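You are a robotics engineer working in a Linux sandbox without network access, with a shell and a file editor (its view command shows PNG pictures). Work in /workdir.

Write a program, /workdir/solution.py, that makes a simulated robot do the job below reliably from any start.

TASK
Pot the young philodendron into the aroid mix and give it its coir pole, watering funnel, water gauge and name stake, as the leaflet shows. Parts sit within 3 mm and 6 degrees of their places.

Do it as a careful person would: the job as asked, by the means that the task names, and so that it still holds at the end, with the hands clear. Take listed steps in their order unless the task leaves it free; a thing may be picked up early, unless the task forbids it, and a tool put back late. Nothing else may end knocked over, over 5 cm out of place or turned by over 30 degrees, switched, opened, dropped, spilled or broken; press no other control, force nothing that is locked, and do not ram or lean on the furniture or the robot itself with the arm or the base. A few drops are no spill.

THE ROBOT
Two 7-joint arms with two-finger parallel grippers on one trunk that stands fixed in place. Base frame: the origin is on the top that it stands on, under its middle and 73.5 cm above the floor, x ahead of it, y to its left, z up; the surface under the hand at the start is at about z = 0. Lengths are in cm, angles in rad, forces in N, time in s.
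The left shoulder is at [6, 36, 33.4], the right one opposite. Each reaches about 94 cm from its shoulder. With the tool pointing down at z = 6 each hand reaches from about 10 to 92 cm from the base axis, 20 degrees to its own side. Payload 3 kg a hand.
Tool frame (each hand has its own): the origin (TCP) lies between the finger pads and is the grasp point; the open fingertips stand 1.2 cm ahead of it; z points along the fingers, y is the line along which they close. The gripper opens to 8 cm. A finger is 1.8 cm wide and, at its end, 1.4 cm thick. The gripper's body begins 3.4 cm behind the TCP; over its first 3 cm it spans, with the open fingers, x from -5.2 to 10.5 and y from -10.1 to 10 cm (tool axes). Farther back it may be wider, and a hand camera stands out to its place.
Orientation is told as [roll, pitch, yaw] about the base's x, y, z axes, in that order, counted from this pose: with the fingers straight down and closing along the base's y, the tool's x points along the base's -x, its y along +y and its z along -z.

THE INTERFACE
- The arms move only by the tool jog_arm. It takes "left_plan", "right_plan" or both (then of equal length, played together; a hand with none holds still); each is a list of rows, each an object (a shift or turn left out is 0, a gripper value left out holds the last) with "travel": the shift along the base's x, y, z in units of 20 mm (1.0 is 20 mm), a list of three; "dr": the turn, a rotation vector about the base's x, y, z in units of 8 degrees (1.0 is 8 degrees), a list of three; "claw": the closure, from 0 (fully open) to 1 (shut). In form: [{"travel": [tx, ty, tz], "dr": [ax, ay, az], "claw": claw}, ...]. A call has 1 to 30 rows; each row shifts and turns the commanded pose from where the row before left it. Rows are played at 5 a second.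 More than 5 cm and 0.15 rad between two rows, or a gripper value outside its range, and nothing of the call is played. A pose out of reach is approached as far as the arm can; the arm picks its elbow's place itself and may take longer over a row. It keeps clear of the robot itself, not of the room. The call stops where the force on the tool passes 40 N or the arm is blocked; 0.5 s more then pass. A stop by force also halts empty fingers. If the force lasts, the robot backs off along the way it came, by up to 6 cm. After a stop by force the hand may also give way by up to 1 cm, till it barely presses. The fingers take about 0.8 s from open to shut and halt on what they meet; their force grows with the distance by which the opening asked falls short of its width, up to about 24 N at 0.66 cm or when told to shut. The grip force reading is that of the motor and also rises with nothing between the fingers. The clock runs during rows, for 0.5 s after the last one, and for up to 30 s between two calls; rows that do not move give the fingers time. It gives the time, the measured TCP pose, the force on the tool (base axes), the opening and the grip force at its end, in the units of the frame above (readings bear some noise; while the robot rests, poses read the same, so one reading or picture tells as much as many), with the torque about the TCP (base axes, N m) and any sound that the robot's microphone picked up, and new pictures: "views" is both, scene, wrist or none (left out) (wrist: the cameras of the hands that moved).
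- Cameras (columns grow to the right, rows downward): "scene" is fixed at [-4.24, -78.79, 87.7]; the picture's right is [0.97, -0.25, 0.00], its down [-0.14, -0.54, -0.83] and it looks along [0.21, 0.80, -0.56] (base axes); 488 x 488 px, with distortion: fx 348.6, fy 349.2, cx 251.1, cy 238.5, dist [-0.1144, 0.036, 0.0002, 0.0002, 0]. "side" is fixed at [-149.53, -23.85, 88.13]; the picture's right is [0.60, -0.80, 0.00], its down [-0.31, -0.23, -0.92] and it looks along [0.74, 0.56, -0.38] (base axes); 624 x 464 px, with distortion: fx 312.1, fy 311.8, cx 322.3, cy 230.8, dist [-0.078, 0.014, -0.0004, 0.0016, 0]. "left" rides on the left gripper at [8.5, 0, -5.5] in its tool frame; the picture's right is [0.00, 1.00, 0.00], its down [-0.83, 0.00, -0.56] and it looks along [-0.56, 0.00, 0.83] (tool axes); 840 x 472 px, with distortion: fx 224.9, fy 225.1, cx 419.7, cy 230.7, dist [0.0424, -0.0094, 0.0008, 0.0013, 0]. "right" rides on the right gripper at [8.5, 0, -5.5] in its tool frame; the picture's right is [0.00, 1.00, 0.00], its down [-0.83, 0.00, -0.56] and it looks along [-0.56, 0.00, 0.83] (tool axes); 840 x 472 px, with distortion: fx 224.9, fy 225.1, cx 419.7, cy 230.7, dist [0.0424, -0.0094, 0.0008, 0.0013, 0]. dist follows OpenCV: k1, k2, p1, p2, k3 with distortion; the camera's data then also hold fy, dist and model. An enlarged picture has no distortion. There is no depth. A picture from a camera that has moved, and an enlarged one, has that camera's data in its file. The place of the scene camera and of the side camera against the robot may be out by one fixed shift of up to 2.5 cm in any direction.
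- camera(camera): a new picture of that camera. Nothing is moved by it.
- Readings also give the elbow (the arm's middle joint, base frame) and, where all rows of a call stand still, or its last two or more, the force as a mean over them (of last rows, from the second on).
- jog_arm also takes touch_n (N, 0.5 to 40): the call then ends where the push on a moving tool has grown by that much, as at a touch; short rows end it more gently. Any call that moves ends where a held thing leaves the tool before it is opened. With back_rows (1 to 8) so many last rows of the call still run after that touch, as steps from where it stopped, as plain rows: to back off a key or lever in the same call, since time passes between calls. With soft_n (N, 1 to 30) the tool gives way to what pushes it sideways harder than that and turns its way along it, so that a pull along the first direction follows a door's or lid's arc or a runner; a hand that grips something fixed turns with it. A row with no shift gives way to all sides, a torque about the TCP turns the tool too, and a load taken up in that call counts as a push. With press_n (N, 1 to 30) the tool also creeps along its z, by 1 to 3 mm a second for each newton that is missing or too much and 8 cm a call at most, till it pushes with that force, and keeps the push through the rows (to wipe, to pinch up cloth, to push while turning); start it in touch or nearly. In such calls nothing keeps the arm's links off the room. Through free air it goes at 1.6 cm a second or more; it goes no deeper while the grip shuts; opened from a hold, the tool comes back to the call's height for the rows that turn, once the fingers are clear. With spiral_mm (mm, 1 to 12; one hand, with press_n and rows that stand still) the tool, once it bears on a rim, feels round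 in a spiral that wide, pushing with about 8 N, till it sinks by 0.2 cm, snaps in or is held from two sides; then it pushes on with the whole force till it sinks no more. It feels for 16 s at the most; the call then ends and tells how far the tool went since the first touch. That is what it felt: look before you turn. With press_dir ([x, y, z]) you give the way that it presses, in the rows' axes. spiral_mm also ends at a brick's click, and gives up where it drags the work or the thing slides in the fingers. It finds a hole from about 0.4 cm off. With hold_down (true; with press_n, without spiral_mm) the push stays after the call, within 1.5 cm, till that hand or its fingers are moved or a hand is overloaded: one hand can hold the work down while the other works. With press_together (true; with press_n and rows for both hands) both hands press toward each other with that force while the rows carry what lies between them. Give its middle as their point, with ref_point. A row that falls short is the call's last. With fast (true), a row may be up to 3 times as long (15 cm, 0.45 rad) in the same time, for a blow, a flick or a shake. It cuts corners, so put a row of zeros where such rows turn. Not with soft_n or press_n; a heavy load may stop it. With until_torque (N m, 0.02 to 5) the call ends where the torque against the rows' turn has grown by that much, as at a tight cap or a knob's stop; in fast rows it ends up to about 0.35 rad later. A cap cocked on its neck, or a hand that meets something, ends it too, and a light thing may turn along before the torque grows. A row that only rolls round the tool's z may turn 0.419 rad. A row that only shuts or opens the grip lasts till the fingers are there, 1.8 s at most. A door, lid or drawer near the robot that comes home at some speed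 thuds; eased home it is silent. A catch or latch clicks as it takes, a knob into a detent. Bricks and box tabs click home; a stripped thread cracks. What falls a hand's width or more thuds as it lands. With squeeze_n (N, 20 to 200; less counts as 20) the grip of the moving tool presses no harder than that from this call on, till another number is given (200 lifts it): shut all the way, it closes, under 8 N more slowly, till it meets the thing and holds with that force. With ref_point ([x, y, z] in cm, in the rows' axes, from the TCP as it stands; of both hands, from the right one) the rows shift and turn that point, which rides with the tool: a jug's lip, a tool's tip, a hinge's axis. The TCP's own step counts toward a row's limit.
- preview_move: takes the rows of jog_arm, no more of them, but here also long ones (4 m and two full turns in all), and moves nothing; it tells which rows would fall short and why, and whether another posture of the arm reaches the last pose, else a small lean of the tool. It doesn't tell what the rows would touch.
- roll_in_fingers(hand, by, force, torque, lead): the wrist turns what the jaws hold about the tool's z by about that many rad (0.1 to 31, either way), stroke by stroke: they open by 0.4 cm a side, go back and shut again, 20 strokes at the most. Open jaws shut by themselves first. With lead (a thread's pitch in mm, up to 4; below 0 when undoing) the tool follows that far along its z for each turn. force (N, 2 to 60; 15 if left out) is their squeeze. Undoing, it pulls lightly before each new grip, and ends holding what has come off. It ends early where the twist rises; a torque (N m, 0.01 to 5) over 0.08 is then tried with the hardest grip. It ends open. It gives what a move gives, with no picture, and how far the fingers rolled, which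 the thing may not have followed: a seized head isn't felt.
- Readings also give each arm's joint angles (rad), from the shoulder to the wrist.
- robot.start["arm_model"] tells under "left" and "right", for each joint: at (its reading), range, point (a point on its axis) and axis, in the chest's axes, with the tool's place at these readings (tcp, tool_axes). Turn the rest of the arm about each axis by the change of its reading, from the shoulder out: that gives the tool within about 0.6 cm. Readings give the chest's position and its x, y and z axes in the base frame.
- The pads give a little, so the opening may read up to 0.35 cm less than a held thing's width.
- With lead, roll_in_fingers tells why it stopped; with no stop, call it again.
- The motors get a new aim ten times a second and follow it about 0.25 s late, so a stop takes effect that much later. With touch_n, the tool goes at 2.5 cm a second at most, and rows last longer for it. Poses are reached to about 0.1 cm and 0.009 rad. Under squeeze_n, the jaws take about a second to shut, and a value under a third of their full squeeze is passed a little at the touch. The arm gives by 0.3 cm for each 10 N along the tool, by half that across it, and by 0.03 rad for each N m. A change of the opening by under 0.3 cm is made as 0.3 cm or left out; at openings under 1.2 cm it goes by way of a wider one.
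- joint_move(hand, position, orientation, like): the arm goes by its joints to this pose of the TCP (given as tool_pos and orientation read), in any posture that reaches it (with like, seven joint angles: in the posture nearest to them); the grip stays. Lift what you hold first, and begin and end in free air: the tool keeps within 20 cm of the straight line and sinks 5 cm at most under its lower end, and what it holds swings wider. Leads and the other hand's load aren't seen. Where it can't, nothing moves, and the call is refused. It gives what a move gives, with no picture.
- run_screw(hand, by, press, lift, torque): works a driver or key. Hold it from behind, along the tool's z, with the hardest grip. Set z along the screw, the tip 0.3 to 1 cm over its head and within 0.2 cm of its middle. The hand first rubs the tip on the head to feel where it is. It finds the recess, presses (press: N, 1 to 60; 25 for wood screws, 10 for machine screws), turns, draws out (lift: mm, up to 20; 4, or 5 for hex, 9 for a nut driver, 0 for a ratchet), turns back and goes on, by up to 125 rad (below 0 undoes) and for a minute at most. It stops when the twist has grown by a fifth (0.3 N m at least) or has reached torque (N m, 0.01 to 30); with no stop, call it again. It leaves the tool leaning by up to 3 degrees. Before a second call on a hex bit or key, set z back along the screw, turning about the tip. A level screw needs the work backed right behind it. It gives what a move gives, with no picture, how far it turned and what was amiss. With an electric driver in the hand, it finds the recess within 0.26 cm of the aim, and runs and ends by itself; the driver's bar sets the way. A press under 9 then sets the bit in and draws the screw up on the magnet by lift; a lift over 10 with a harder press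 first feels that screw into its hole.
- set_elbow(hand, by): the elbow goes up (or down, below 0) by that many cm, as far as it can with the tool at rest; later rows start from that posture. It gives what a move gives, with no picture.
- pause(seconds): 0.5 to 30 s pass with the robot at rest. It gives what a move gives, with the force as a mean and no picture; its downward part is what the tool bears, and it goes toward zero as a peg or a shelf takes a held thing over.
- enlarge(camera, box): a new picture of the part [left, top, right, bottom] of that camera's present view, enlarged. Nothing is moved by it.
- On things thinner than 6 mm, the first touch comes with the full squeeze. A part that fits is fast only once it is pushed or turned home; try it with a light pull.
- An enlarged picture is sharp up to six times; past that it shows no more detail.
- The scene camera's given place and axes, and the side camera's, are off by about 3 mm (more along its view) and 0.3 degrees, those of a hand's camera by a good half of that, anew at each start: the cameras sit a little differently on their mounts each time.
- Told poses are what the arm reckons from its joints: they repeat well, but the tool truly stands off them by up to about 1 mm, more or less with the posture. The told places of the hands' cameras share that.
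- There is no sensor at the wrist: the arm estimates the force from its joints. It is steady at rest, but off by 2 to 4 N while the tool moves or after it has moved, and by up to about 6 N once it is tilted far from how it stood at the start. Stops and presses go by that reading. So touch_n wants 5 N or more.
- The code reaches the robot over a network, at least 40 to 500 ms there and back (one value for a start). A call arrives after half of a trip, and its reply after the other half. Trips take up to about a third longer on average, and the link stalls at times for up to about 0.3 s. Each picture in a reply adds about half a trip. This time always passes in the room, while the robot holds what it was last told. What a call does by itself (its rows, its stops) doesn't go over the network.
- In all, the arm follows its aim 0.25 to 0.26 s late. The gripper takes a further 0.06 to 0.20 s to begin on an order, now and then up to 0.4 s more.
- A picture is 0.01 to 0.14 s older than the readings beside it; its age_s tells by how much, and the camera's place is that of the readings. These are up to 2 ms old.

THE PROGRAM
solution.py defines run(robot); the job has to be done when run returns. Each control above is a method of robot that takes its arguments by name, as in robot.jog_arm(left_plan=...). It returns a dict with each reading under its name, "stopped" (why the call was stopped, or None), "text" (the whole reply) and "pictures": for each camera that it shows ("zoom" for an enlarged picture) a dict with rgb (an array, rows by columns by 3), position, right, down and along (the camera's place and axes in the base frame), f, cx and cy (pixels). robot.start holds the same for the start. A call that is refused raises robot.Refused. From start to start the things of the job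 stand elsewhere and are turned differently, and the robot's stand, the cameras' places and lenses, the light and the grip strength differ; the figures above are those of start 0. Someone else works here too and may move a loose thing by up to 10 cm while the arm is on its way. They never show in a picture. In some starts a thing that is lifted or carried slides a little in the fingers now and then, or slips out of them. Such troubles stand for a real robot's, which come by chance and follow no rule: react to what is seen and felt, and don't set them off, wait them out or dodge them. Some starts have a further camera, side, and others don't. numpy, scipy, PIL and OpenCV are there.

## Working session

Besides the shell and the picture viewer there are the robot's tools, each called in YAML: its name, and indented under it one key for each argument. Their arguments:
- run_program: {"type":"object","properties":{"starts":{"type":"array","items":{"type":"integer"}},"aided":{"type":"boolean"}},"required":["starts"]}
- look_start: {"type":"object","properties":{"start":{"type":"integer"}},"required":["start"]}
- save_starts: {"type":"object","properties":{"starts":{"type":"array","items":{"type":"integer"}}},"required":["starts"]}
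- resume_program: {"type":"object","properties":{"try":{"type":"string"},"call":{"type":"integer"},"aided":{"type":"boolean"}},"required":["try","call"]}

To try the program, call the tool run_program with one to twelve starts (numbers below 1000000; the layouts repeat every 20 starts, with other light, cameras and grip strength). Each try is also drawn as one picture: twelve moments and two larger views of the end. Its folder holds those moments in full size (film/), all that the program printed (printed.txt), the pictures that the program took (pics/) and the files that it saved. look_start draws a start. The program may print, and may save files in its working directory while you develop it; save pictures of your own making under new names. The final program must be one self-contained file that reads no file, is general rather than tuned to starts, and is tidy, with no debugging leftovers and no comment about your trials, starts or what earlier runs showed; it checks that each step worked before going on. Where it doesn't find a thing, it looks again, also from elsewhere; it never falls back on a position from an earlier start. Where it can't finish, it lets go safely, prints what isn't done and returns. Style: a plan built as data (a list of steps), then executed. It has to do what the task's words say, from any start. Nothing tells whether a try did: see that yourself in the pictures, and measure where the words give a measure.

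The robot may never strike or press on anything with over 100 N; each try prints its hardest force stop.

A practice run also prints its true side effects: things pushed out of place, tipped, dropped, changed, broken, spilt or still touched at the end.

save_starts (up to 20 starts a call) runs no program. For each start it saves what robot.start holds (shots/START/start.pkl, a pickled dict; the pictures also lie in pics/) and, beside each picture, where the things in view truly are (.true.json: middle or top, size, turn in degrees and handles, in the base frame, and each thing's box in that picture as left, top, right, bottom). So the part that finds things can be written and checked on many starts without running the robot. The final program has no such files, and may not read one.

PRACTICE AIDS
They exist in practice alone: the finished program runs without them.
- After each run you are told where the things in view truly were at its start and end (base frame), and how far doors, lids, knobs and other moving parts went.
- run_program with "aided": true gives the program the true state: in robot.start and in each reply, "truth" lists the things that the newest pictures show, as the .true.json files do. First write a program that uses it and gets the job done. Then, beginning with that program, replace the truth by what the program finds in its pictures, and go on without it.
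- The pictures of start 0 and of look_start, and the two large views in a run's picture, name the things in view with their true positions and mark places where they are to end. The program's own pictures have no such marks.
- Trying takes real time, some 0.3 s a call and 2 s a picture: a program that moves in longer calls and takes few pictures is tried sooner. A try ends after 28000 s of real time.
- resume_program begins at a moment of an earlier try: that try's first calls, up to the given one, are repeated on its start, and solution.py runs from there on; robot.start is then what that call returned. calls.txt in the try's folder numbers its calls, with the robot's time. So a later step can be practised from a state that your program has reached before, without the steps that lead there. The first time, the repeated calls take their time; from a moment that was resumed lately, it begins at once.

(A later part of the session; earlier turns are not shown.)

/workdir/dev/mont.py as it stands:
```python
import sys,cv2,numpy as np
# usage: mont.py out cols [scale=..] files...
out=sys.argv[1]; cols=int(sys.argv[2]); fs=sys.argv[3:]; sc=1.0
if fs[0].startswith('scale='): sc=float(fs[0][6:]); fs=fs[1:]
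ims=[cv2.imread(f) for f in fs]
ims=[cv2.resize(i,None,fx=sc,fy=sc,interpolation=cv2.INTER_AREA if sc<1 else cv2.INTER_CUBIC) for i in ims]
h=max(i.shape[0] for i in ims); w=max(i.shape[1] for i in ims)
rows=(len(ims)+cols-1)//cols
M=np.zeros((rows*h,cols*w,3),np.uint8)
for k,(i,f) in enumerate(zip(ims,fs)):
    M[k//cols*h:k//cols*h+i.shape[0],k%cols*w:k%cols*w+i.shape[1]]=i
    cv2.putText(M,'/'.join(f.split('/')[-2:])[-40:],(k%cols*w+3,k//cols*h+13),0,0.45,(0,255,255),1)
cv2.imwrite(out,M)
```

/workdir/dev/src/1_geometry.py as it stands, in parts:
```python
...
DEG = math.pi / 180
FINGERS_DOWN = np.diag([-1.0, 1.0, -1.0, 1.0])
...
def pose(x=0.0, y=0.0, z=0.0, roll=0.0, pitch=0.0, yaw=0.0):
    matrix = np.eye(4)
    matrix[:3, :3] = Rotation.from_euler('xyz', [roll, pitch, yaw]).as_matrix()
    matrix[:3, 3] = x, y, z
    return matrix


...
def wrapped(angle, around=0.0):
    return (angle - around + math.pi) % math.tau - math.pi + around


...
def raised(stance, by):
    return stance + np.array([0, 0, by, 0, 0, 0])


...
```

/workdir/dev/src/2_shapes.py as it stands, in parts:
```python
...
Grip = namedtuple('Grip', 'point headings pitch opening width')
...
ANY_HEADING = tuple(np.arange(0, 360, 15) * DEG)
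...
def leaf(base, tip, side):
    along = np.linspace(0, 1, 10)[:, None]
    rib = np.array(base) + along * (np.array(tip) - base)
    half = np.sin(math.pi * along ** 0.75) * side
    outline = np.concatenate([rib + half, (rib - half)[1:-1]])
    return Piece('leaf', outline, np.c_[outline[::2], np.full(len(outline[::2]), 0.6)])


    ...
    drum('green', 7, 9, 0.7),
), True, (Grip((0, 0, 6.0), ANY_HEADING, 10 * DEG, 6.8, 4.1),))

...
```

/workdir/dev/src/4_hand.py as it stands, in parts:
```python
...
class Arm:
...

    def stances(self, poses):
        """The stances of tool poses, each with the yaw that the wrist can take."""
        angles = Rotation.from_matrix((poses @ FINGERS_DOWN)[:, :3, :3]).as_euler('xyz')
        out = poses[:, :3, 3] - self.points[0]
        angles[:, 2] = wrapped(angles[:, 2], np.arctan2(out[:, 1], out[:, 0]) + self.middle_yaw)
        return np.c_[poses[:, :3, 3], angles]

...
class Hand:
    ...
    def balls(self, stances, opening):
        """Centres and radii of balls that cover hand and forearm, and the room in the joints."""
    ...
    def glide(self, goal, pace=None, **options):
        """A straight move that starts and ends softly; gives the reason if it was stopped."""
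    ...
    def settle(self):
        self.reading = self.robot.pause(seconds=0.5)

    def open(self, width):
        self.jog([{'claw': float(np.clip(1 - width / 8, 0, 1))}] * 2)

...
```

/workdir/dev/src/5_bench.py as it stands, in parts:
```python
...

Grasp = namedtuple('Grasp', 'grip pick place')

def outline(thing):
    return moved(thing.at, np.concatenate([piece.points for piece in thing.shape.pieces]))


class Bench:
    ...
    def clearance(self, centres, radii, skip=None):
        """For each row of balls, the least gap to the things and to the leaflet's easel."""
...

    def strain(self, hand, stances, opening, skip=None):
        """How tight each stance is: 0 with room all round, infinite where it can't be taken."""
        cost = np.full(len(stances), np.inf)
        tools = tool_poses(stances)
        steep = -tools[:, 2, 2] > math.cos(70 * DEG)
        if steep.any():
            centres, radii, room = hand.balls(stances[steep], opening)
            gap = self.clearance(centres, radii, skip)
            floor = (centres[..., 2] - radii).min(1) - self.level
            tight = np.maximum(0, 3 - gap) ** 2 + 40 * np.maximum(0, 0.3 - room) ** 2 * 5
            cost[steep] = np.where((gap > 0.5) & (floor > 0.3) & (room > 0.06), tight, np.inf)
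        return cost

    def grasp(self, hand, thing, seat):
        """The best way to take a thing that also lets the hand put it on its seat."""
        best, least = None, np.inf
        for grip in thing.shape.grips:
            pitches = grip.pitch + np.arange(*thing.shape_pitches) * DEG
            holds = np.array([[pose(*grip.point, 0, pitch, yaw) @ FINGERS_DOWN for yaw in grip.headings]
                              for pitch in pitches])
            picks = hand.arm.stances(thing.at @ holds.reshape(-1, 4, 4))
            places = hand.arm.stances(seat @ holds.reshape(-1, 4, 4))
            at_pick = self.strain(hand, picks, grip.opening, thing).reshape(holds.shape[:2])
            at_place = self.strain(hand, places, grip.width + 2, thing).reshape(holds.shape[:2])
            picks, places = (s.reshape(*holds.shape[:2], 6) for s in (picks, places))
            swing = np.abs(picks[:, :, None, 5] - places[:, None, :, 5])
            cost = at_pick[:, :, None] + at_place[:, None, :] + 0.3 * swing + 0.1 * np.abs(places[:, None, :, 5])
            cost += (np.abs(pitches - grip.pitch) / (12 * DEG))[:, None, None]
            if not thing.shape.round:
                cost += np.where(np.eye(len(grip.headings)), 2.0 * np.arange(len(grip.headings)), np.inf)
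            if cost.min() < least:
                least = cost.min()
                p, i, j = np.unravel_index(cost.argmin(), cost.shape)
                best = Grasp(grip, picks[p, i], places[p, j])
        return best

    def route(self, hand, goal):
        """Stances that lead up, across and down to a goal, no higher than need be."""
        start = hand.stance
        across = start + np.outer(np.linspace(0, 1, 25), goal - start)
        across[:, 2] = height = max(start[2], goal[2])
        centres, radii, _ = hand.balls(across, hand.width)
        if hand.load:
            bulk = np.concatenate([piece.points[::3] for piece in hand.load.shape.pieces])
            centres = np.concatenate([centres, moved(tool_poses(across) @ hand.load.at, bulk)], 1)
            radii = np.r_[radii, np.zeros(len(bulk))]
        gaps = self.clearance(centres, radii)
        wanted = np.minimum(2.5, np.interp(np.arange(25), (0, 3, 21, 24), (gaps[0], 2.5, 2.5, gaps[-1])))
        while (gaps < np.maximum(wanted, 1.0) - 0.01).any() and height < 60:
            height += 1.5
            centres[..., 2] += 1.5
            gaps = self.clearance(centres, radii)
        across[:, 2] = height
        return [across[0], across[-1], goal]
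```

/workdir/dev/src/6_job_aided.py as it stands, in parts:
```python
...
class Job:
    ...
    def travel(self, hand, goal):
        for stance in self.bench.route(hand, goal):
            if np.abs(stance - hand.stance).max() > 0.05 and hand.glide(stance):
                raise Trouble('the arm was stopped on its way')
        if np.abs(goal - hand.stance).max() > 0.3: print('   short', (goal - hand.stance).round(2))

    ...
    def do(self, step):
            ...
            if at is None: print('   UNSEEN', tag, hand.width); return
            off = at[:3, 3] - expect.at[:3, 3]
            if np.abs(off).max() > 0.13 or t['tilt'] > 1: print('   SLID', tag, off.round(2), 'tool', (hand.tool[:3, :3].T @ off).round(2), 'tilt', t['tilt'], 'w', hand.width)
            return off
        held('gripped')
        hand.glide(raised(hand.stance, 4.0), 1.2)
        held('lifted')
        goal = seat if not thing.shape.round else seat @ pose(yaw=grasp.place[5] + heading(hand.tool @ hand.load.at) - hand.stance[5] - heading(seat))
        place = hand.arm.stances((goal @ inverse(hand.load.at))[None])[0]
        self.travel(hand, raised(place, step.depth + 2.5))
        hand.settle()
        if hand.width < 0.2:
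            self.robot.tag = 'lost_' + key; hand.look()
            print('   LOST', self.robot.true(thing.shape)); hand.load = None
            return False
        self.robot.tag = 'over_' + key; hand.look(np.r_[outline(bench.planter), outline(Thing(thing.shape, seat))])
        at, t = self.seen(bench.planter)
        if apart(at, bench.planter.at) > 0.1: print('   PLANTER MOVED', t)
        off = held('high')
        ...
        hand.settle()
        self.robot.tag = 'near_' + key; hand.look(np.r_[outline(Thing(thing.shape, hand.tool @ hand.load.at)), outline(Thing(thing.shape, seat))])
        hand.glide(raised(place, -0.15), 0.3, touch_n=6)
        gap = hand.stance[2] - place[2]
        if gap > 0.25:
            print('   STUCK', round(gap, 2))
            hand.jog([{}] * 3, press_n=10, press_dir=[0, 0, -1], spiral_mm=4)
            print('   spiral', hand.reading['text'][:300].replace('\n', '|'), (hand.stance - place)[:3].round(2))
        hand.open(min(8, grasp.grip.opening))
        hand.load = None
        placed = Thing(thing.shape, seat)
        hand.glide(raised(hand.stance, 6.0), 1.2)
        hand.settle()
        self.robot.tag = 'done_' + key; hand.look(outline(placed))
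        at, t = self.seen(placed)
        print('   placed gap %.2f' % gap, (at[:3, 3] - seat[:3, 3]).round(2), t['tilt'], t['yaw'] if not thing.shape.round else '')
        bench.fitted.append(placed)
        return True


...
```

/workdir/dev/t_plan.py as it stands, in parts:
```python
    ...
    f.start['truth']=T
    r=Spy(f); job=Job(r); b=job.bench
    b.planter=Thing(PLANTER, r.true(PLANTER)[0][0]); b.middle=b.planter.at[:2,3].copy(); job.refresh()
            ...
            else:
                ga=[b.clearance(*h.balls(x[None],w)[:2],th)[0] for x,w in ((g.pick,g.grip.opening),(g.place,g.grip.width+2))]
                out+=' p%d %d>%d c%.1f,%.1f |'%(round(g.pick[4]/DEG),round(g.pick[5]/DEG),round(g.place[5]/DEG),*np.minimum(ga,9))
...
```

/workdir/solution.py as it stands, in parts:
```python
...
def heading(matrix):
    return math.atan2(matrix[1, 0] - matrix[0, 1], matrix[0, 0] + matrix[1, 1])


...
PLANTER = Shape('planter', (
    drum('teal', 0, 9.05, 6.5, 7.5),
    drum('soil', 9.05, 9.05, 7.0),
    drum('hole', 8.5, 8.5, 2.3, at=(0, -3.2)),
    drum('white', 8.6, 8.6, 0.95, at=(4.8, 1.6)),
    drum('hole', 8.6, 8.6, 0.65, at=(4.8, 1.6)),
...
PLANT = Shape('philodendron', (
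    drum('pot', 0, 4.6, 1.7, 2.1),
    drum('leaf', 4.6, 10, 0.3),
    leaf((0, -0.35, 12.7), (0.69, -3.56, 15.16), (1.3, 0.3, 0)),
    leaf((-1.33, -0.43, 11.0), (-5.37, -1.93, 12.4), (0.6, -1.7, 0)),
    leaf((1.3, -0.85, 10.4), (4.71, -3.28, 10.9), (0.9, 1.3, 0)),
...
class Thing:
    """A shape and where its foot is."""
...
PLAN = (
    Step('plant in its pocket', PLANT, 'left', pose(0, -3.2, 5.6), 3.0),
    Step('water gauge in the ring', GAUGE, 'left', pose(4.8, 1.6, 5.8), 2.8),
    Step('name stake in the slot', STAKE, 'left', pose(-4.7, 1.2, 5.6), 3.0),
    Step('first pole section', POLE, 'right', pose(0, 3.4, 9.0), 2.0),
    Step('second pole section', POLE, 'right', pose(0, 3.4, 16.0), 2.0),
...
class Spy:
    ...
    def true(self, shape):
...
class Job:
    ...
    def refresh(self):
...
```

```bash
cd /workdir/dev/src && python - <<'E'
s=open('5_bench.py').read()
a=s.index("    def strain(self"); b=s.index("    def route(self")
s=s[:a]+'''    def strain(self, hand, stances, opening, skip=None):
        """How tight each stance is: 0 with room all round, infinite where it can't be taken."""
        centres, radii, room = hand.balls(stances, opening)
        gap = self.clearance(centres, radii, skip)
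        floor = (centres[..., 2] - radii).min(1) - self.level
        tight = np.maximum(0, 3 - gap) ** 2 + 100 * np.maximum(0, 0.3 - room) ** 2
        return np.where((gap > 0.15) & (floor > 0.3) & (room > 0.04), tight, np.inf)

    def judge(self, hand, tools, opening, skip=None):
        """The stance for each tool pose, by the better way round for the wrist, and its strain."""
        poses = tools.reshape(-1, 4, 4)
        steep = -poses[:, 2, 2] > math.cos(70 * DEG)
        stances = hand.arm.stances(poses)
        cost = np.full(len(poses), np.inf)
        for lean in (0, 35 * DEG, -35 * DEG):
            other = hand.arm.stances(poses, lean)
            rows = np.flatnonzero(steep & ((np.abs(other[:, 5] - stances[:, 5]) > 1) | (lean == 0)))
            if len(rows):
                strain = self.strain(hand, other[rows], opening, skip)
                better = rows[strain < cost[rows]]
                stances[better], cost[rows] = other[better], np.minimum(strain, cost[rows])
        return stances.reshape(*tools.shape[:-2], 6), cost.reshape(tools.shape[:-2])

    def grasp(self, hand, thing, seat):
        """The best way to take a thing that also lets the hand put it on its seat."""
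        best, least = None, np.inf
        for grip in thing.shape.grips:
            pitches = grip.pitch + np.arange(*thing.shape_pitches) * DEG
            holds = np.array([[pose(*grip.point, 0, pitch, yaw) @ FINGERS_DOWN for yaw in grip.headings]
                              for pitch in pitches])
            picks, at_pick = self.judge(hand, thing.at @ holds, grip.opening, thing)
            places, at_place = self.judge(hand, seat @ holds, grip.width + RELEASE, thing)
            swing = np.abs(picks[:, :, None, 5] - places[:, None, :, 5])
            cost = at_pick[:, :, None] + at_place[:, None, :] + 0.3 * swing + 0.1 * np.abs(places[:, None, :, 5])
            cost += (np.abs(pitches - grip.pitch) / (8 * DEG))[:, None, None]
            if not thing.shape.round:
                cost += np.where(np.eye(len(grip.headings)), 3.0 * np.arange(len(grip.headings)), np.inf)
            if cost.min() < least:
                least = cost.min()
                p, i, j = np.unravel_index(cost.argmin(), cost.shape)
                best = Grasp(grip, picks[p, i], places[p, j])
        return best

'''+s[b:]
s=s.replace("Grasp = namedtuple","RELEASE = 1.4\n\nGrasp = namedtuple")
open('5_bench.py','w').write(s)
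s=open('4_hand.py').read()
s=s.replace("def stances(self, poses):","def stances(self, poses, lean=0.0):").replace("+ self.middle_yaw)","+ self.middle_yaw + lean)")
open('4_hand.py','w').write(s)
s=open('6_job_aided.py').read()
s=s.replace("[None])[0]\n        self.travel(hand, raised(place","[None])[0]\n        place[5] = wrapped(place[5], grasp.place[5])\n        self.travel(hand, raised(place")
s=s.replace("hand.open(min(8, grasp.grip.opening))","hand.open(grasp.grip.width + RELEASE)")
s=s.replace("hand.glide(raised(hand.stance, 6.0), 1.2)\n        hand.settle()\n        self.robot.tag = 'done_'","hand.glide(raised(hand.stance, 6.0), 1.2)\n        hand.settle()\n        self.robot.tag = 'done_'")
open('6_job_aided.py','w').write(s)
s=open('2_shapes.py').read()
s=s.replace("Grip((0, 0, 6.0), ANY_HEADING","Grip((0, 0, 6.2), ANY_HEADING").replace("np.full(len(outline[::2]), 0.6)","np.full(len(outline[::2]), 0.4)")
open('2_shapes.py','w').write(s)
E
cat 1_geometry.py 2_shapes.py 3_view_min.py 4_hand.py 5_bench.py 6_job_aided.py > /workdir/solution.py
cd /workdir; sed -i 's/g.grip.width+2/g.grip.width+RELEASE/; s/    r=Spy(f); job/    if not any("planter" in t["name"] for t in T): continue\n    r=Spy(f); job/' dev/t_plan.py; python dev/t_plan.py $(seq 0 19)
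```

```text
 0  p10 87>-168 c9.0,8.9 | p15 0>0 c3.9,1.2 | p40 90>90 c2.6,0.2 | p10 15>30 c2.6,1.2 | p10 0>0 c3.1,3.6 | p10 0>0 c4.9,3.6 | p5 0>0 c9.0,0.8 | 11s
 1  p10 53>-168 c9.0,8.9 | p15 75>0 c2.9,1.2 | p40 90>90 c2.6,0.2 | p10 15>30 c2.6,1.2 | p10 135>135 c3.0,3.6 | p10 0>0 c4.7,3.6 | p5 135>135 c9.0,0.8 | 11s
 2  p15 -55>-168 c8.7,8.9 | p15 -30>0 c3.2,1.2 | p40 90>90 c2.6,0.2 | p15 15>30 c2.6,1.3 | p10 -30>-30 c2.8,3.6 | p10 -15>-15 c3.4,3.6 | p-10 60>60 c8.7,0.7 | 11s
 3  p-15 -166>-168 c7.8,8.9 | p30 -150>-75 c2.8,1.6 | p40 90>90 c2.6,0.2 | p10 105>30 c2.5,1.2 | p10 0>0 c3.8,3.6 | p45 15>15 c5.1,3.4 | p0 0>0 c6.0,0.8 | 11s
 4  p10 -77>-168 c5.8,8.9 | p30 -15>-75 c3.8,1.6 | p40 90>90 c2.6,0.2 | p10 120>30 c2.2,1.2 | p10 -15>-15 c2.9,3.6 | p15 195>195 c6.4,3.5 | p0 0>0 c6.4,0.8 | 11s
 5  p40 25>-168 c6.6,8.8 | p35 15>15 c1.4,1.7 | p40 90>90 c2.6,0.2 | p10 -15>30 c2.5,1.2 | p15 -45>-45 c2.6,3.5 | p45 0>0 c7.3,3.4 | p0 0>0 c6.8,0.8 | 11s
 6  p-25 -187>-168 c7.6,7.7 | p15 -180>0 c4.3,1.2 | p40 90>90 c2.6,0.2 | p10 120>30 c4.1,1.2 | p10 0>0 c4.0,3.6 | p15 -150>-60 c5.1,3.5 | p0 0>0 c8.9,0.8 | 10s
 8  p10 57>-168 c7.0,8.9 | p15 135>0 c3.3,1.2 | p40 90>90 c2.6,0.2 | p10 -45>30 c1.8,1.2 | p10 -15>-15 c2.2,3.6 | p15 165>165 c7.8,3.5 | p0 0>0 c4.2,0.8 | 10s
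 9  p10 -61>-168 c7.9,8.9 | p15 -165>0 c2.3,1.2 | p40 90>90 c2.6,0.2 | p15 -45>30 c2.9,1.3 | p10 -45>-45 c3.1,3.6 | p10 0>0 c4.2,3.6 | p-10 45>45 c7.8,0.7 | 11s
10  p-30 -190>-168 c6.7,6.8 | p15 0>0 c2.9,1.2 | p40 90>90 c2.6,0.2 | p15 210>30 c2.2,1.3 | p10 -15>-15 c4.6,3.6 | p10 0>0 c4.8,3.6 | p10 165>165 c8.0,0.7 | 11s
11  p40 -73>12 c8.0,8.3 | p15 30>0 c3.1,1.2 | p40 90>90 c2.6,0.2 | p10 30>30 c2.3,1.2 | p15 -120>-60 c2.9,3.5 | p35 15>15 c9.0,3.4 | p-10 0>0 c1.4,0.7 | 11s
12  p55 31>-168 c6.5,8.8 | p15 0>0 c4.2,1.2 | p40 90>90 c2.6,0.2 | p20 210>30 c2.1,1.3 | p10 0>0 c3.7,3.6 | p40 45>45 c4.5,3.4 | p0 0>0 c6.0,0.8 | 11s
13  p15 -83>12 c9.0,8.9 | p30 0>-75 c2.7,1.6 | p40 90>90 c2.6,0.2 | p15 -45>30 c1.8,1.3 | p10 -45>-45 c2.7,3.6 | p10 -30>-30 c3.6,3.6 | p-5 0>0 c2.5,0.8 | 11s
14  p20 25>-168 c9.0,8.8 | - | p40 90>90 c2.6,0.2 | p10 90>30 c3.0,1.2 | p15 -135>-75 c3.4,3.5 | p10 0>0 c4.1,3.6 | p-10 45>45 c9.0,0.7 | 9s
15  p0 -179>-168 c5.7,9.0 | p20 -240>0 c3.2,1.2 | p40 90>90 c2.6,0.2 | p10 15>30 c3.2,1.2 | p15 -120>-60 c5.3,3.5 | p45 15>15 c3.7,3.4 | p-10 45>45 c5.2,0.7 | 11s
16  p-5 -134>-168 c8.8,9.0 | p15 0>0 c2.0,1.2 | p40 90>90 c2.6,0.2 | p10 15>30 c3.4,1.2 | p10 30>30 c2.9,3.6 | p15 -135>-60 c3.4,3.5 | p0 0>0 c9.0,0.8 | 11s
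18  p55 -128>-168 c4.9,8.8 | p35 90>15 c2.1,1.7 | p40 90>90 c2.6,0.2 | p15 225>30 c1.7,1.3 | p10 0>0 c2.9,3.6 | p15 180>180 c4.4,3.5 | p-10 75>75 c7.3,0.7 | 11s
19  p20 107>-168 c7.0,8.8 | p20 0>0 c3.1,1.2 | p40 90>90 c2.6,0.2 | p15 15>30 c2.2,1.3 | p10 -15>-15 c4.2,3.6 | p10 0>0 c3.4,3.6 | p-10 45>45 c9.0,0.7 | 11s
```

```bash
cd /workdir; wc -l solution.py; python -c "exec(open('solution.py').read()); print('ok')"
```

```text
703 solution.py
ok
```

run_program:
  starts: [0,5]
  aided: true

```text
start 0: the program ran to its end; ended at 470 s after 264 calls; force stops 0; side effects: pole cup is still touched; picture: runs/012_start0/film.png
truly, at the start (base frame, cm): young philodendron middle [38.5, 20.4, 8.5], turned 165.0 degrees; coir pole section middle [36.5, -17.2, 5.4], turned 131.0 degrees; coir pole section middle [48.5, -24.5, 5.4], turned 71.0 degrees; coir pole section middle [49.0, -4.8, 5.4], turned -92.0 degrees; watering funnel middle [38.8, -30.0, 3.3], turned -170.0 degrees; water gauge middle [48.5, 39.6, 4.8], turned -157.0 degrees; bamboo name stake middle [43.1, 33.5, 4.9], turned -90.0 degrees; leaflet middle [66.2, 7.3, 13.3], turned -91.0 degrees; glazed planter middle [35.0, 3.5, 6.4], turned -90.0 degrees; work board middle [36.2, 3.5, 1.8], turned -90.0 degrees
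truly, at the end (base frame, cm): young philodendron middle [30.1, 4.0, 14.1], turned -96.0 degrees; coir pole section middle [38.4, 3.5, 21.4], turned 132.0 degrees; coir pole section middle [48.5, -24.4, 5.4], turned 69.0 degrees; coir pole section middle [38.4, 3.5, 14.4], turned -77.0 degrees; watering funnel middle [37.8, -48.0, 36.7], turned 134.0 degrees; water gauge middle [36.6, -1.3, 10.6], turned -157.0 degrees; bamboo name stake middle [36.2, 8.2, 10.1], turned -90.0 degrees
philodendron pick [37.9 20.2 14.6] [10. 87.] place [  10. -168.] w 1.81
   SLID gripped [ 0.3 -0.1  0. ] tool [ 0.08 -0.3   0.02] tilt 3 w 1.81
   SLID lifted [ 0.03  0.04 -0.05] tool [-0.05 -0.03  0.04] tilt 2 w 1.22
   stopped 76 stopped in row 16 (left hand): the force on the tool changed by as much as was asked; the 
   placed gap 0.04 [-0.01 -0.02  0.  ] 0 -96.0
gauge pick [48.5 39.6  7.3] [15. -0.] place [15.  0.] w 1.55
   PLANTER MOVED {'name': 'glazed planter', 'centre': [34.9, 3.5, 6.4], 'size': [15.0, 15.0, 11.0], 'yaw': -90.0, 'tilt': 0, 'foot_top_z': [0.9, 11.9]}
   placed gap 0.01 [ 0. -0. -0.] 0 
stake pick [43.1 33.8  7.6] [40. 90.] place [40. 90.] w 0.41
   SLID lifted [-0.13  0.   -0.05] tool [-0.03  0.13  0.04] tilt 0 w 0.41
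   stopped 139 stopped in row 16 (left hand): the force on the tool changed by as much as was asked; the 
   placed gap 0.08 [-0.1   0.    0.05] 0 -90.0
pole pick [49.  -4.8  7.1] [10. 15.] place [10. 30.] w 4.14
   stopped 173 stopped in row 12 (right hand): the force on the tool changed by as much as was asked; the
   placed gap -0.00 [ 0. -0.  0.] 0 
pole pick [ 36.5 -17.2   7.1] [10.  0.] place [10.  0.] w 4.14
   stopped 205 stopped in row 13 (right hand): the force on the tool changed by as much as was asked; the
   placed gap 0.00 [ 0. -0.  0.] 0 
pole pick [ 48.5 -24.5   7.1] [10.  0.] place [10.  0.] w 4.14
   stopped 227 stopped in row 4 (right hand): the held thing left the tool; the commanded pose is now the
TROUBLE third pole section the arm was stopped on its way
funnel pick [ 38.8 -30.    2.9] [-10.  60.] place [-10.  60.] w 3.22
   placed gap -0.21 [0.  0.1 4. ] 9 
time 469.8 calls 264 pics 75

start 5: the program ran to its end; ended at 446 s after 286 calls; force stops 0; side effects: pole cup is still touched; picture: runs/012_start5/film.png
truly, at the start (base frame, cm): young philodendron middle [30.6, 25.5, 8.5], turned 103.0 degrees; coir pole section middle [31.7, -11.1, 5.4], turned -11.0 degrees; coir pole section middle [26.1, -33.3, 5.4], turned -114.0 degrees; coir pole section middle [45.7, 5.4, 5.4], turned 119.0 degrees; watering funnel middle [40.1, -20.5, 3.3], turned 174.0 degrees; water gauge middle [30.9, 36.7, 4.8], turned -40.0 degrees; bamboo name stake middle [38.1, 33.5, 4.9], turned -90.0 degrees; leaflet middle [61.0, 6.4, 13.3], turned -90.0 degrees; glazed planter middle [29.9, 3.5, 6.4], turned -90.0 degrees; work board middle [31.2, 3.5, 1.8], turned -90.0 degrees
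truly, at the end (base frame, cm): young philodendron middle [25.0, 4.2, 14.1], turned -100.0 degrees; coir pole section middle [33.3, 3.6, 21.4], turned -11.0 degrees; coir pole section middle [33.3, 3.6, 28.4], turned -115.0 degrees; coir pole section middle [33.3, 3.5, 14.4], turned 164.0 degrees; watering funnel middle [38.1, -48.0, 36.9], turned 83.0 degrees; water gauge middle [31.6, -1.3, 10.6], turned -40.0 degrees; bamboo name stake middle [31.0, 8.2, 10.1], turned -90.0 degrees
philodendron pick [30.1 26.  14.6] [40. 25.] place [  40. -168.] w 1.82
   SLID gripped [ 0.1  -0.13 -0.  ] tool [-0.03 -0.16 -0.02] tilt 2 w 1.82
   SLID lifted [ 0.18 -0.11  0.05] tool [-0.05 -0.18 -0.12] tilt 3 w 1.31
   SLID high [-0.49  0.7  -0.02] tool [-0.26 -0.79 -0.2 ] tilt 9 w 1.92
   stopped 77 stopped in row 16 (left hand): the force on the tool changed by as much as was asked; the 
   STUCK 0.34
   spiral time: 142.1|left_tool_pos: [25.8, 2.58, 20.6]|left_orientation: [0.005, 0.684, -2.942]|left_force: [-4.5, 1.7, 8.7]|left_mean force: [1.29, 2.23, 7.7]|left_ft_torque: [-0.15, 0.1, -0.05]|left_gripper_width: 1.74|left_grasp_force: 16.9|left_joint angles: [1.012, -0.25, 0.227, 2.756, -0.967, 0.782, -0 [0.11 0.07 0.35]
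   placed gap 0.34 [0.04 0.06 0.  ] 0 -100.0
gauge pick [30.9 36.7  7.3] [35. 15.] place [35. 15.] w 1.55
   stopped 110 stopped in row 15 (left hand): the force on the tool changed by as much as was asked; the 
   placed gap 0.03 [ 0.1 -0.  -0. ] 0 
stake pick [38.1 33.8  7.6] [40. 90.] place [40. 90.] w 0.42
   SLID lifted [-0.15 -0.01 -0.06] tool [-0.03  0.15  0.05] tilt 1 w 0.42
   stopped 142 stopped in row 16 (left hand): the force on the tool changed by as much as was asked; the 
   placed gap 0.08 [-0.1   0.    0.05] 0 -90.0
pole pick [45.7  5.4  7.1] [ 10. -15.] place [10. 30.] w 4.13
   placed gap -0.01 [ 0. -0.  0.] 0 
pole pick [ 31.7 -11.1   7.1] [ 15. -45.] place [ 15. -45.] w 4.14
   placed gap -0.02 [0.  0.1 0. ] 0 
pole pick [ 26.1 -33.3   7.1] [45.  0.] place [45.  0.] w 4.13
   placed gap -0.03 [0.  0.1 0. ] 0 
   MOVED [ 40.1 -20.5   0.9] {'name': 'watering funnel', 'centre': [37.8, -10.9, 3.3], 'size': [5.2, 5.2, 4.8], 'yaw': 174.0, 'tilt': 0, 'foot_top_z': [0.9, 5.7]}
funnel pick [ 37.8 -10.9   2.9] [ 0. 90.] place [ 0. 90.] w 3.33
   placed gap -0.04 [ 0.  -0.   4.4] 0 
time 446.3 calls 286 pics 81
```

```bash
cd /workdir; ls runs/012_start0/*.png | xargs -n1 basename | tr '\n' ' '; cd runs; python ../dev/mont.py ../view/a.png 4 scale=0.5 012_start0/d01[2-9]*.png 012_start5/d01[2-9]*.png
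```

```text
d001_first.png d002_calib_left.png d003_calib_left.png d004_calib_left.png d005_calib_left.png d006_calib_right.png d007_calib_right.png d008_calib_right.png d009_calib_right.png d010_survey_left.png d011_survey_left.png d012_hover_philodendron.png d013_around_philodendron.png d014_gripped_philodendron.png d015_lifted_philodendron.png d016_over_philodendron.png d017_high_philodendron.png d018_near_philodendron.png d019_done_philodendron.png d020_survey_left.png d021_survey_left.png d022_hover_gauge.png d023_around_gauge.png d024_gripped_gauge.png d025_lifted_gauge.png d026_over_gauge.png d027_high_gauge.png d028_near_gauge.png d029_done_gauge.png d030_survey_left.png d031_survey_left.png d032_hover_stake.png d033_around_stake.png d034_gripped_stake.png d035_lifted_stake.png d036_over_stake.png d037_high_stake.png d038_near_stake.png d039_done_stake.png d040_survey_right.png d041_survey_right.png d042_hover_pole.png d043_around_pole.png d044_gripped_pole.png d045_lifted_pole.png d046_over_pole.png d047_high_pole.png d048_near_pole.png d049_done_pole.png d050_survey_right.png d051_survey_right.png d052_hover_pole.png d053_around_pole.png d054_gripped_pole.png d055_lifted_pole.png d056_over_pole.png d057_high_pole.png d058_near_pole.png d059_done_pole.png d060_survey_right.png d061_survey_right.png d062_hover_pole.png d063_around_pole.png d064_gripped_pole.png d065_lifted_pole.png d066_survey_right.png d067_survey_right.png d068_hover_funnel.png d069_around_funnel.png d070_gripped_funnel.png d071_lifted_funnel.png d072_over_funnel.png d073_high_funnel.png d074_near_funnel.png d075_done_funnel.png film.png 
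```

View /workdir/view/a.png

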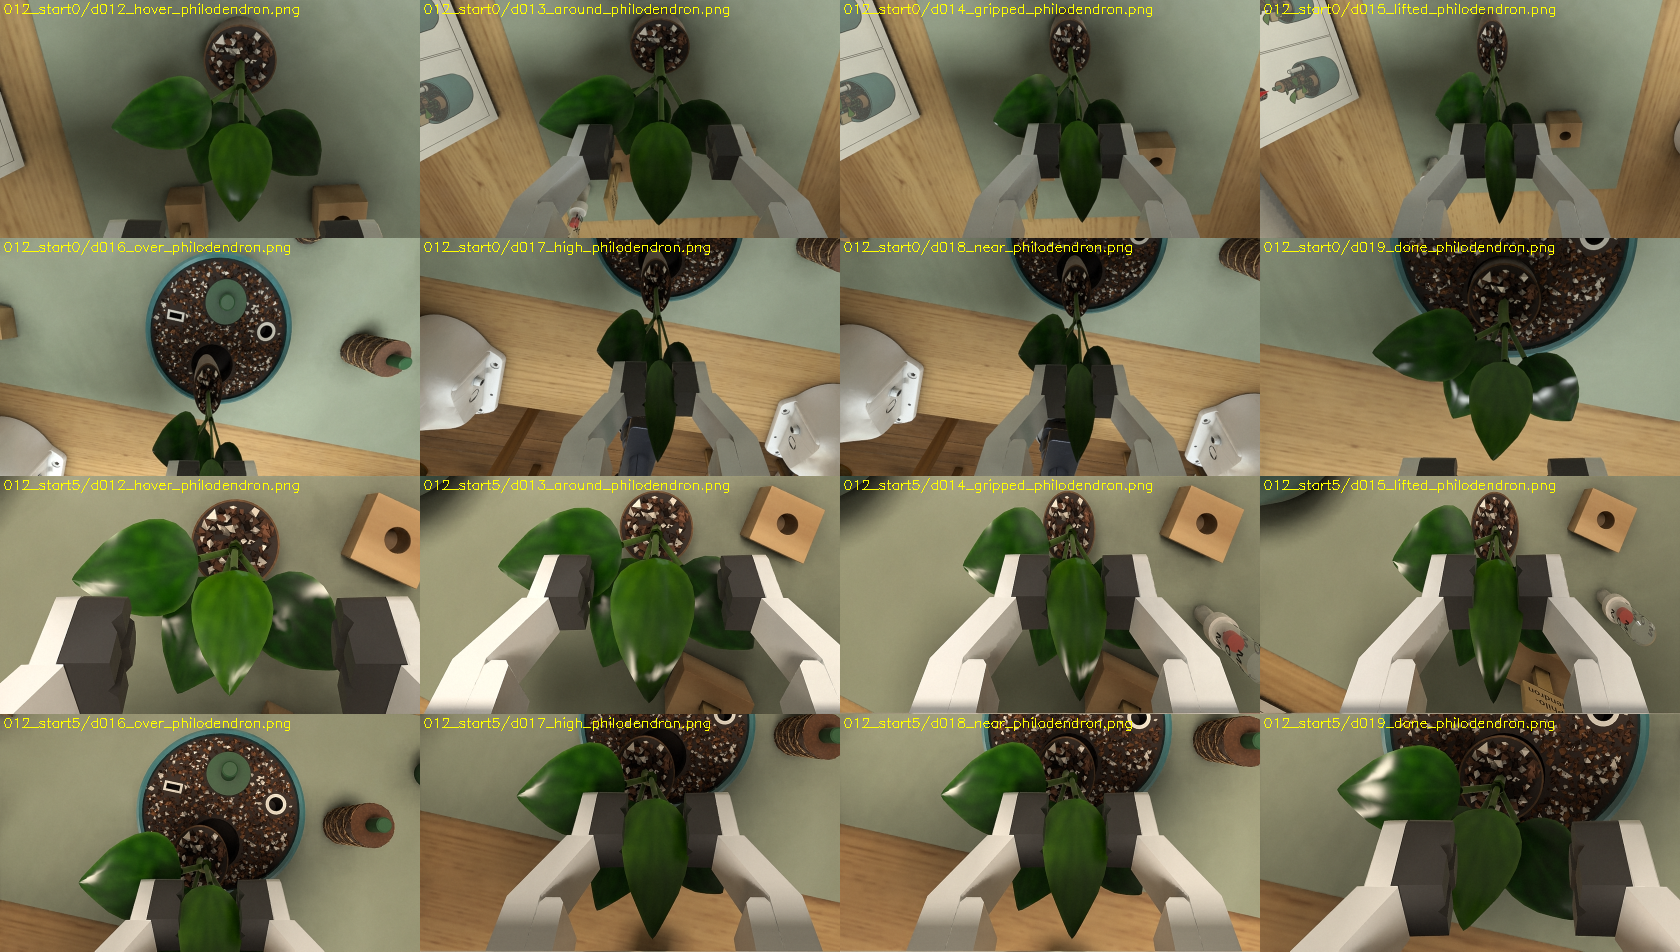

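```bash
cd /workdir/runs; grep -n "claw\|grip" 005_start0/printed.txt | head -20; python ../dev/mont.py ../view/a.png 3 scale=0.6 005_start0/grip[0-3].png 005_start0/grip_full.png 012_start0/d070*.png 012_start0/d074*.png 012_start5/d07[68]*.png; python - <<'E'
import pickle
for s in (0,5):
    L=pickle.load(open(f'/workdir/runs/012_start{s}/log.pkl','rb'))
    for tag,o in L:
        if 'philo' in tag: print(s,tag,o['time'],o['left_tool_pos'],o['left_gripper_width'],o['left_grasp_force'],o['left_force'])
E
```

```text
23:left claw 0.0 18.7 [-0.2, 0.8, -0.3] None
0 hover_philodendron 116.8 [37.88, 20.24, 14.54] 4.4 0.0 [-0.1, 0.1, 0.7]
0 hover_philodendron 118.2 [37.88, 20.24, 14.56] 4.4 0.1 [0.1, -0.2, 0.6]
0 around_philodendron 121.1 [37.88, 20.25, 14.51] 1.81 15.3 [-1.7, -0.1, 0.7]
0 gripped_philodendron 123.5 [37.83, 20.27, 18.56] 1.22 16.9 [-1.3, 0.1, -0.9]
0 lifted_philodendron 126.2 [37.84, 20.29, 27.07] 1.22 16.9 [-1.6, -0.9, -0.5]
0 lifted_philodendron 133.0 [32.63, 8.28, 27.06] 1.18 15.9 [-0.1, 0.4, 0.1]
0 lifted_philodendron 136.4 [30.42, 3.29, 27.05] 1.18 16.8 [0.2, -0.1, -0.4]
0 lifted_philodendron 137.4 [30.29, 3.3, 25.65] 1.18 16.2 [-0.1, -0.3, 0.6]
0 lifted_philodendron 138.8 [30.29, 3.29, 25.69] 1.18 16.7 [-0.4, -0.3, 0.6]
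0 high_philodendron 141.5 [30.3, 3.25, 23.88] 1.18 16.1 [-1.1, -1.7, -1.6]
0 high_philodendron 142.8 [30.29, 3.25, 23.89] 1.18 16.1 [-1.0, -1.5, -1.7]
0 near_philodendron 147.3 [30.28, 3.21, 20.15] 1.18 16.4 [-0.3, -0.7, 0.8]
0 near_philodendron 148.8 [30.28, 3.22, 20.14] 2.59 0.1 [-0.4, -0.8, 0.6]
0 near_philodendron 151.1 [30.31, 3.24, 26.15] 2.59 0.1 [-0.7, 0.1, 0.7]
0 near_philodendron 152.4 [30.31, 3.24, 26.13] 2.59 0.1 [-0.8, 0.1, 1.0]
0 done_philodendron 154.8 [30.31, 3.24, 26.13] 7.99 0.1 [-0.9, 0.2, 0.7]
0 done_philodendron 156.5 [30.26, 3.24, 30.02] 7.99 0.0 [-0.2, -0.4, -0.5]
0 done_philodendron 163.3 [44.91, 24.9, 29.96] 7.99 0.1 [0.5, -1.5, 0.0]
0 done_philodendron 164.8 [45.97, 26.49, 30.03] 7.99 0.1 [0.3, -0.7, 1.1]
5 hover_philodendron 100.7 [30.13, 26.01, 14.65] 4.4 0.0 [-0.7, 1.6, 1.2]
5 hover_philodendron 101.8 [30.13, 26.02, 14.66] 4.4 0.0 [-0.6, 1.7, 1.3]
5 around_philodendron 104.1 [30.13, 26.03, 14.63] 1.82 16.4 [-0.7, 1.6, 1.2]
5 gripped_philodendron 106.2 [30.11, 26.02, 18.68] 1.31 27.0 [0.4, 0.6, -0.9]
5 lifted_philodendron 108.3 [30.09, 26.02, 27.22] 2.05 24.1 [0.1, 1.1, 0.9]
5 lifted_philodendron 114.9 [25.45, 4.68, 27.19] 1.97 22.2 [0.3, -0.3, -0.3]
5 lifted_philodendron 116.1 [25.15, 3.02, 27.19] 1.95 21.6 [1.6, 1.7, -0.4]
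5 lifted_philodendron 116.9 [25.22, 3.36, 25.71] 1.94 21.1 [2.6, 0.1, 0.0]
5 lifted_philodendron 118.0 [25.21, 3.34, 25.75] 1.92 20.5 [2.6, 0.1, 0.0]
5 high_philodendron 119.8 [25.7, 2.46, 24.01] 1.9 20.5 [2.3, 1.1, 0.1]
5 high_philodendron 120.9 [25.69, 2.47, 24.01] 1.89 20.2 [2.3, 1.1, 0.1]
5 near_philodendron 124.9 [25.8, 2.46, 20.59] 1.84 18.6 [1.8, 0.5, 1.9]
5 near_philodendron 142.1 [25.8, 2.58, 20.6] 1.74 16.9 [-4.5, 1.7, 8.7]
5 near_philodendron 144.2 [25.76, 2.62, 20.62] 2.59 0.0 [1.2, 1.4, 0.1]
5 near_philodendron 146.2 [25.95, 2.65, 26.29] 2.59 0.1 [2.4, -0.3, 0.2]
5 near_philodendron 147.3 [25.95, 2.64, 26.27] 2.59 0.1 [2.4, -0.3, 0.2]
5 done_philodendron 148.9 [25.95, 2.64, 26.27] 8.0 0.0 [2.3, -0.3, 0.2]
5 done_philodendron 150.4 [25.95, 2.66, 30.08] 8.0 0.0 [-1.0, 1.1, 0.1]
5 done_philodendron 157.0 [41.01, 26.56, 29.99] 8.0 0.0 [-0.9, -0.5, 0.8]
5 done_philodendron 157.8 [40.9, 26.43, 30.0] 8.0 0.1 [-0.8, 0.4, 0.8]
```

View /workdir/view/a.png

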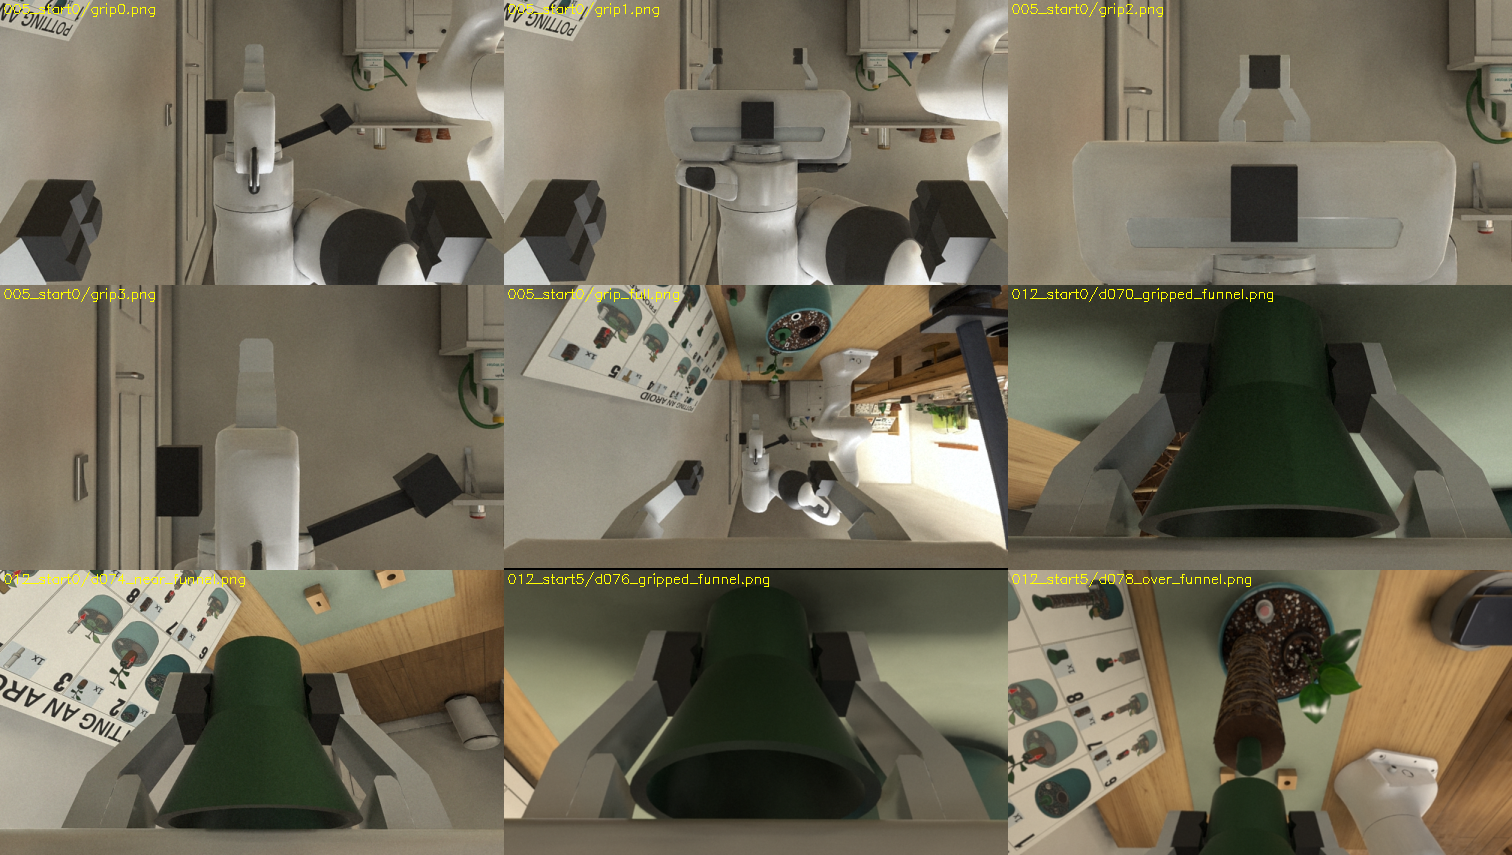

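```bash
cd /workdir && python - <<'E'
# all 20 layouts' truth, kept in one file
import glob,json,pickle
A={}
for s in range(20):
    T=[]
    for g in glob.glob(f'/workdir/shots/{s}/pics/*true.json'):
        for t in json.load(open(g))['things']:
            if not any(u['centre']==t['centre'] for u in T): T.append(t)
    A[s]=T
pickle.dump(A,open('dev/layouts.pkl','wb'))
E
cat > dev/t_stem.py <<'E'
import pickle, json, time, sys, numpy as np
exec(open('/workdir/solution.py').read())
A=pickle.load(open('/workdir/dev/layouts.pkl','rb'))
class Fake:
    class Refused(Exception): pass
Thing.shape_pitches=(-5,16,5)
for s in range(20):
    f=Fake(); f.start=pickle.load(open(f'/workdir/shots/{s}/start.pkl','rb')); T=f.start['truth']=A[s]
    if not any("planter" in t["name"] for t in T): continue
    r=Spy(f); job=Job(r); b=job.bench
    b.planter=Thing(PLANTER, r.true(PLANTER)[0][0]); b.middle=b.planter.at[:2,3].copy(); job.refresh()
    th=[t for t in b.loose if t.shape is PLANT][0]
    th.shape=PLANT._replace(grips=tuple(Grip((0,0,7.2),(a*DEG,),45*DEG,3.0,0.6) for a in range(40,131,10)))
    out='%2d plant %s yaw %4d'%(s,th.at[:2,3].round(0),heading(th.at)/DEG)
    for h in job.hands.values():
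        g=b.grasp(h,th,b.planter.at@PLAN[0].seat)
        if g is None: out+=' | NONE'
        else:
            ga=[b.clearance(*h.balls(x[None],w)[:2],th)[0] for x,w in ((g.pick,g.grip.opening),(g.place,g.grip.width+RELEASE))]
            out+=' | p%d %d>%d c%.1f,%.1f'%(round(g.pick[4]/DEG),round(g.pick[5]/DEG),round(g.place[5]/DEG),*np.minimum(ga,9))
    print(out)
E
python dev/t_stem.py
```

```text
 0 plant [38. 19.] yaw  165 | p40 -135>-30 c0.7,2.3 | p40 -65>40 c0.7,2.3
 1 plant [30. 11.] yaw  131 | p45 -99>40 c5.6,2.3 | p45 -99>40 c5.6,2.3
 2 plant [32. 18.] yaw   23 | p45 63>-50 c5.0,2.3 | p45 73>-40 c4.4,2.3
 3 plant [37. 21.] yaw  -88 | p40 2>0 c2.2,1.8 | p40 2>0 c2.2,1.8
 4 plant [47. 16.] yaw    1 | p45 131>40 c3.3,2.3 | p45 131>40 c3.3,2.3
 5 plant [29. 25.] yaw  103 | p50 -127>40 c3.0,2.3 | p45 233>40 c3.8,2.3
 6 plant [33. 24.] yaw -109 | p45 -59>-40 c4.2,2.3 | p45 -59>-40 c4.2,2.3
 8 plant [45. 12.] yaw  135 | p45 -95>40 c3.6,2.3 | p45 265>40 c3.6,2.3
 9 plant [37. 22.] yaw   17 | p40 57>-50 c2.4,2.3 | p40 57>-50 c2.4,2.3
10 plant [30. 23.] yaw -112 | p45 18>40 c3.6,2.3 | p45 18>40 c3.6,2.3
11 plant [30. 23.] yaw -175 | p40 -55>30 c3.4,2.3 | p40 -55>30 c3.4,2.3
12 plant [24. 20.] yaw  109 | p40 -121>40 c0.5,2.3 | p45 159>-40 c5.5,2.3
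13 plant [34. 17.] yaw  175 | p45 -55>40 c2.3,2.3 | p45 -55>40 c2.3,2.3
14 plant [31. 16.] yaw  103 | p45 -127>40 c4.1,2.3 | p45 153>-40 c4.3,2.3
15 plant [44. 24.] yaw -101 | p40 29>40 c0.2,2.3 | NONE
16 plant [42. 28.] yaw  -56 | p45 -6>-40 c3.0,2.3 | p45 -16>-50 c3.8,2.3
18 plant [26. 22.] yaw  -50 | p40 20>-20 c2.3,1.8 | p45 80>40 c4.7,2.3
19 plant [47. 12.] yaw -175 | p40 -105>-20 c2.4,1.8 | p40 -95>-10 c2.2,1.8
```

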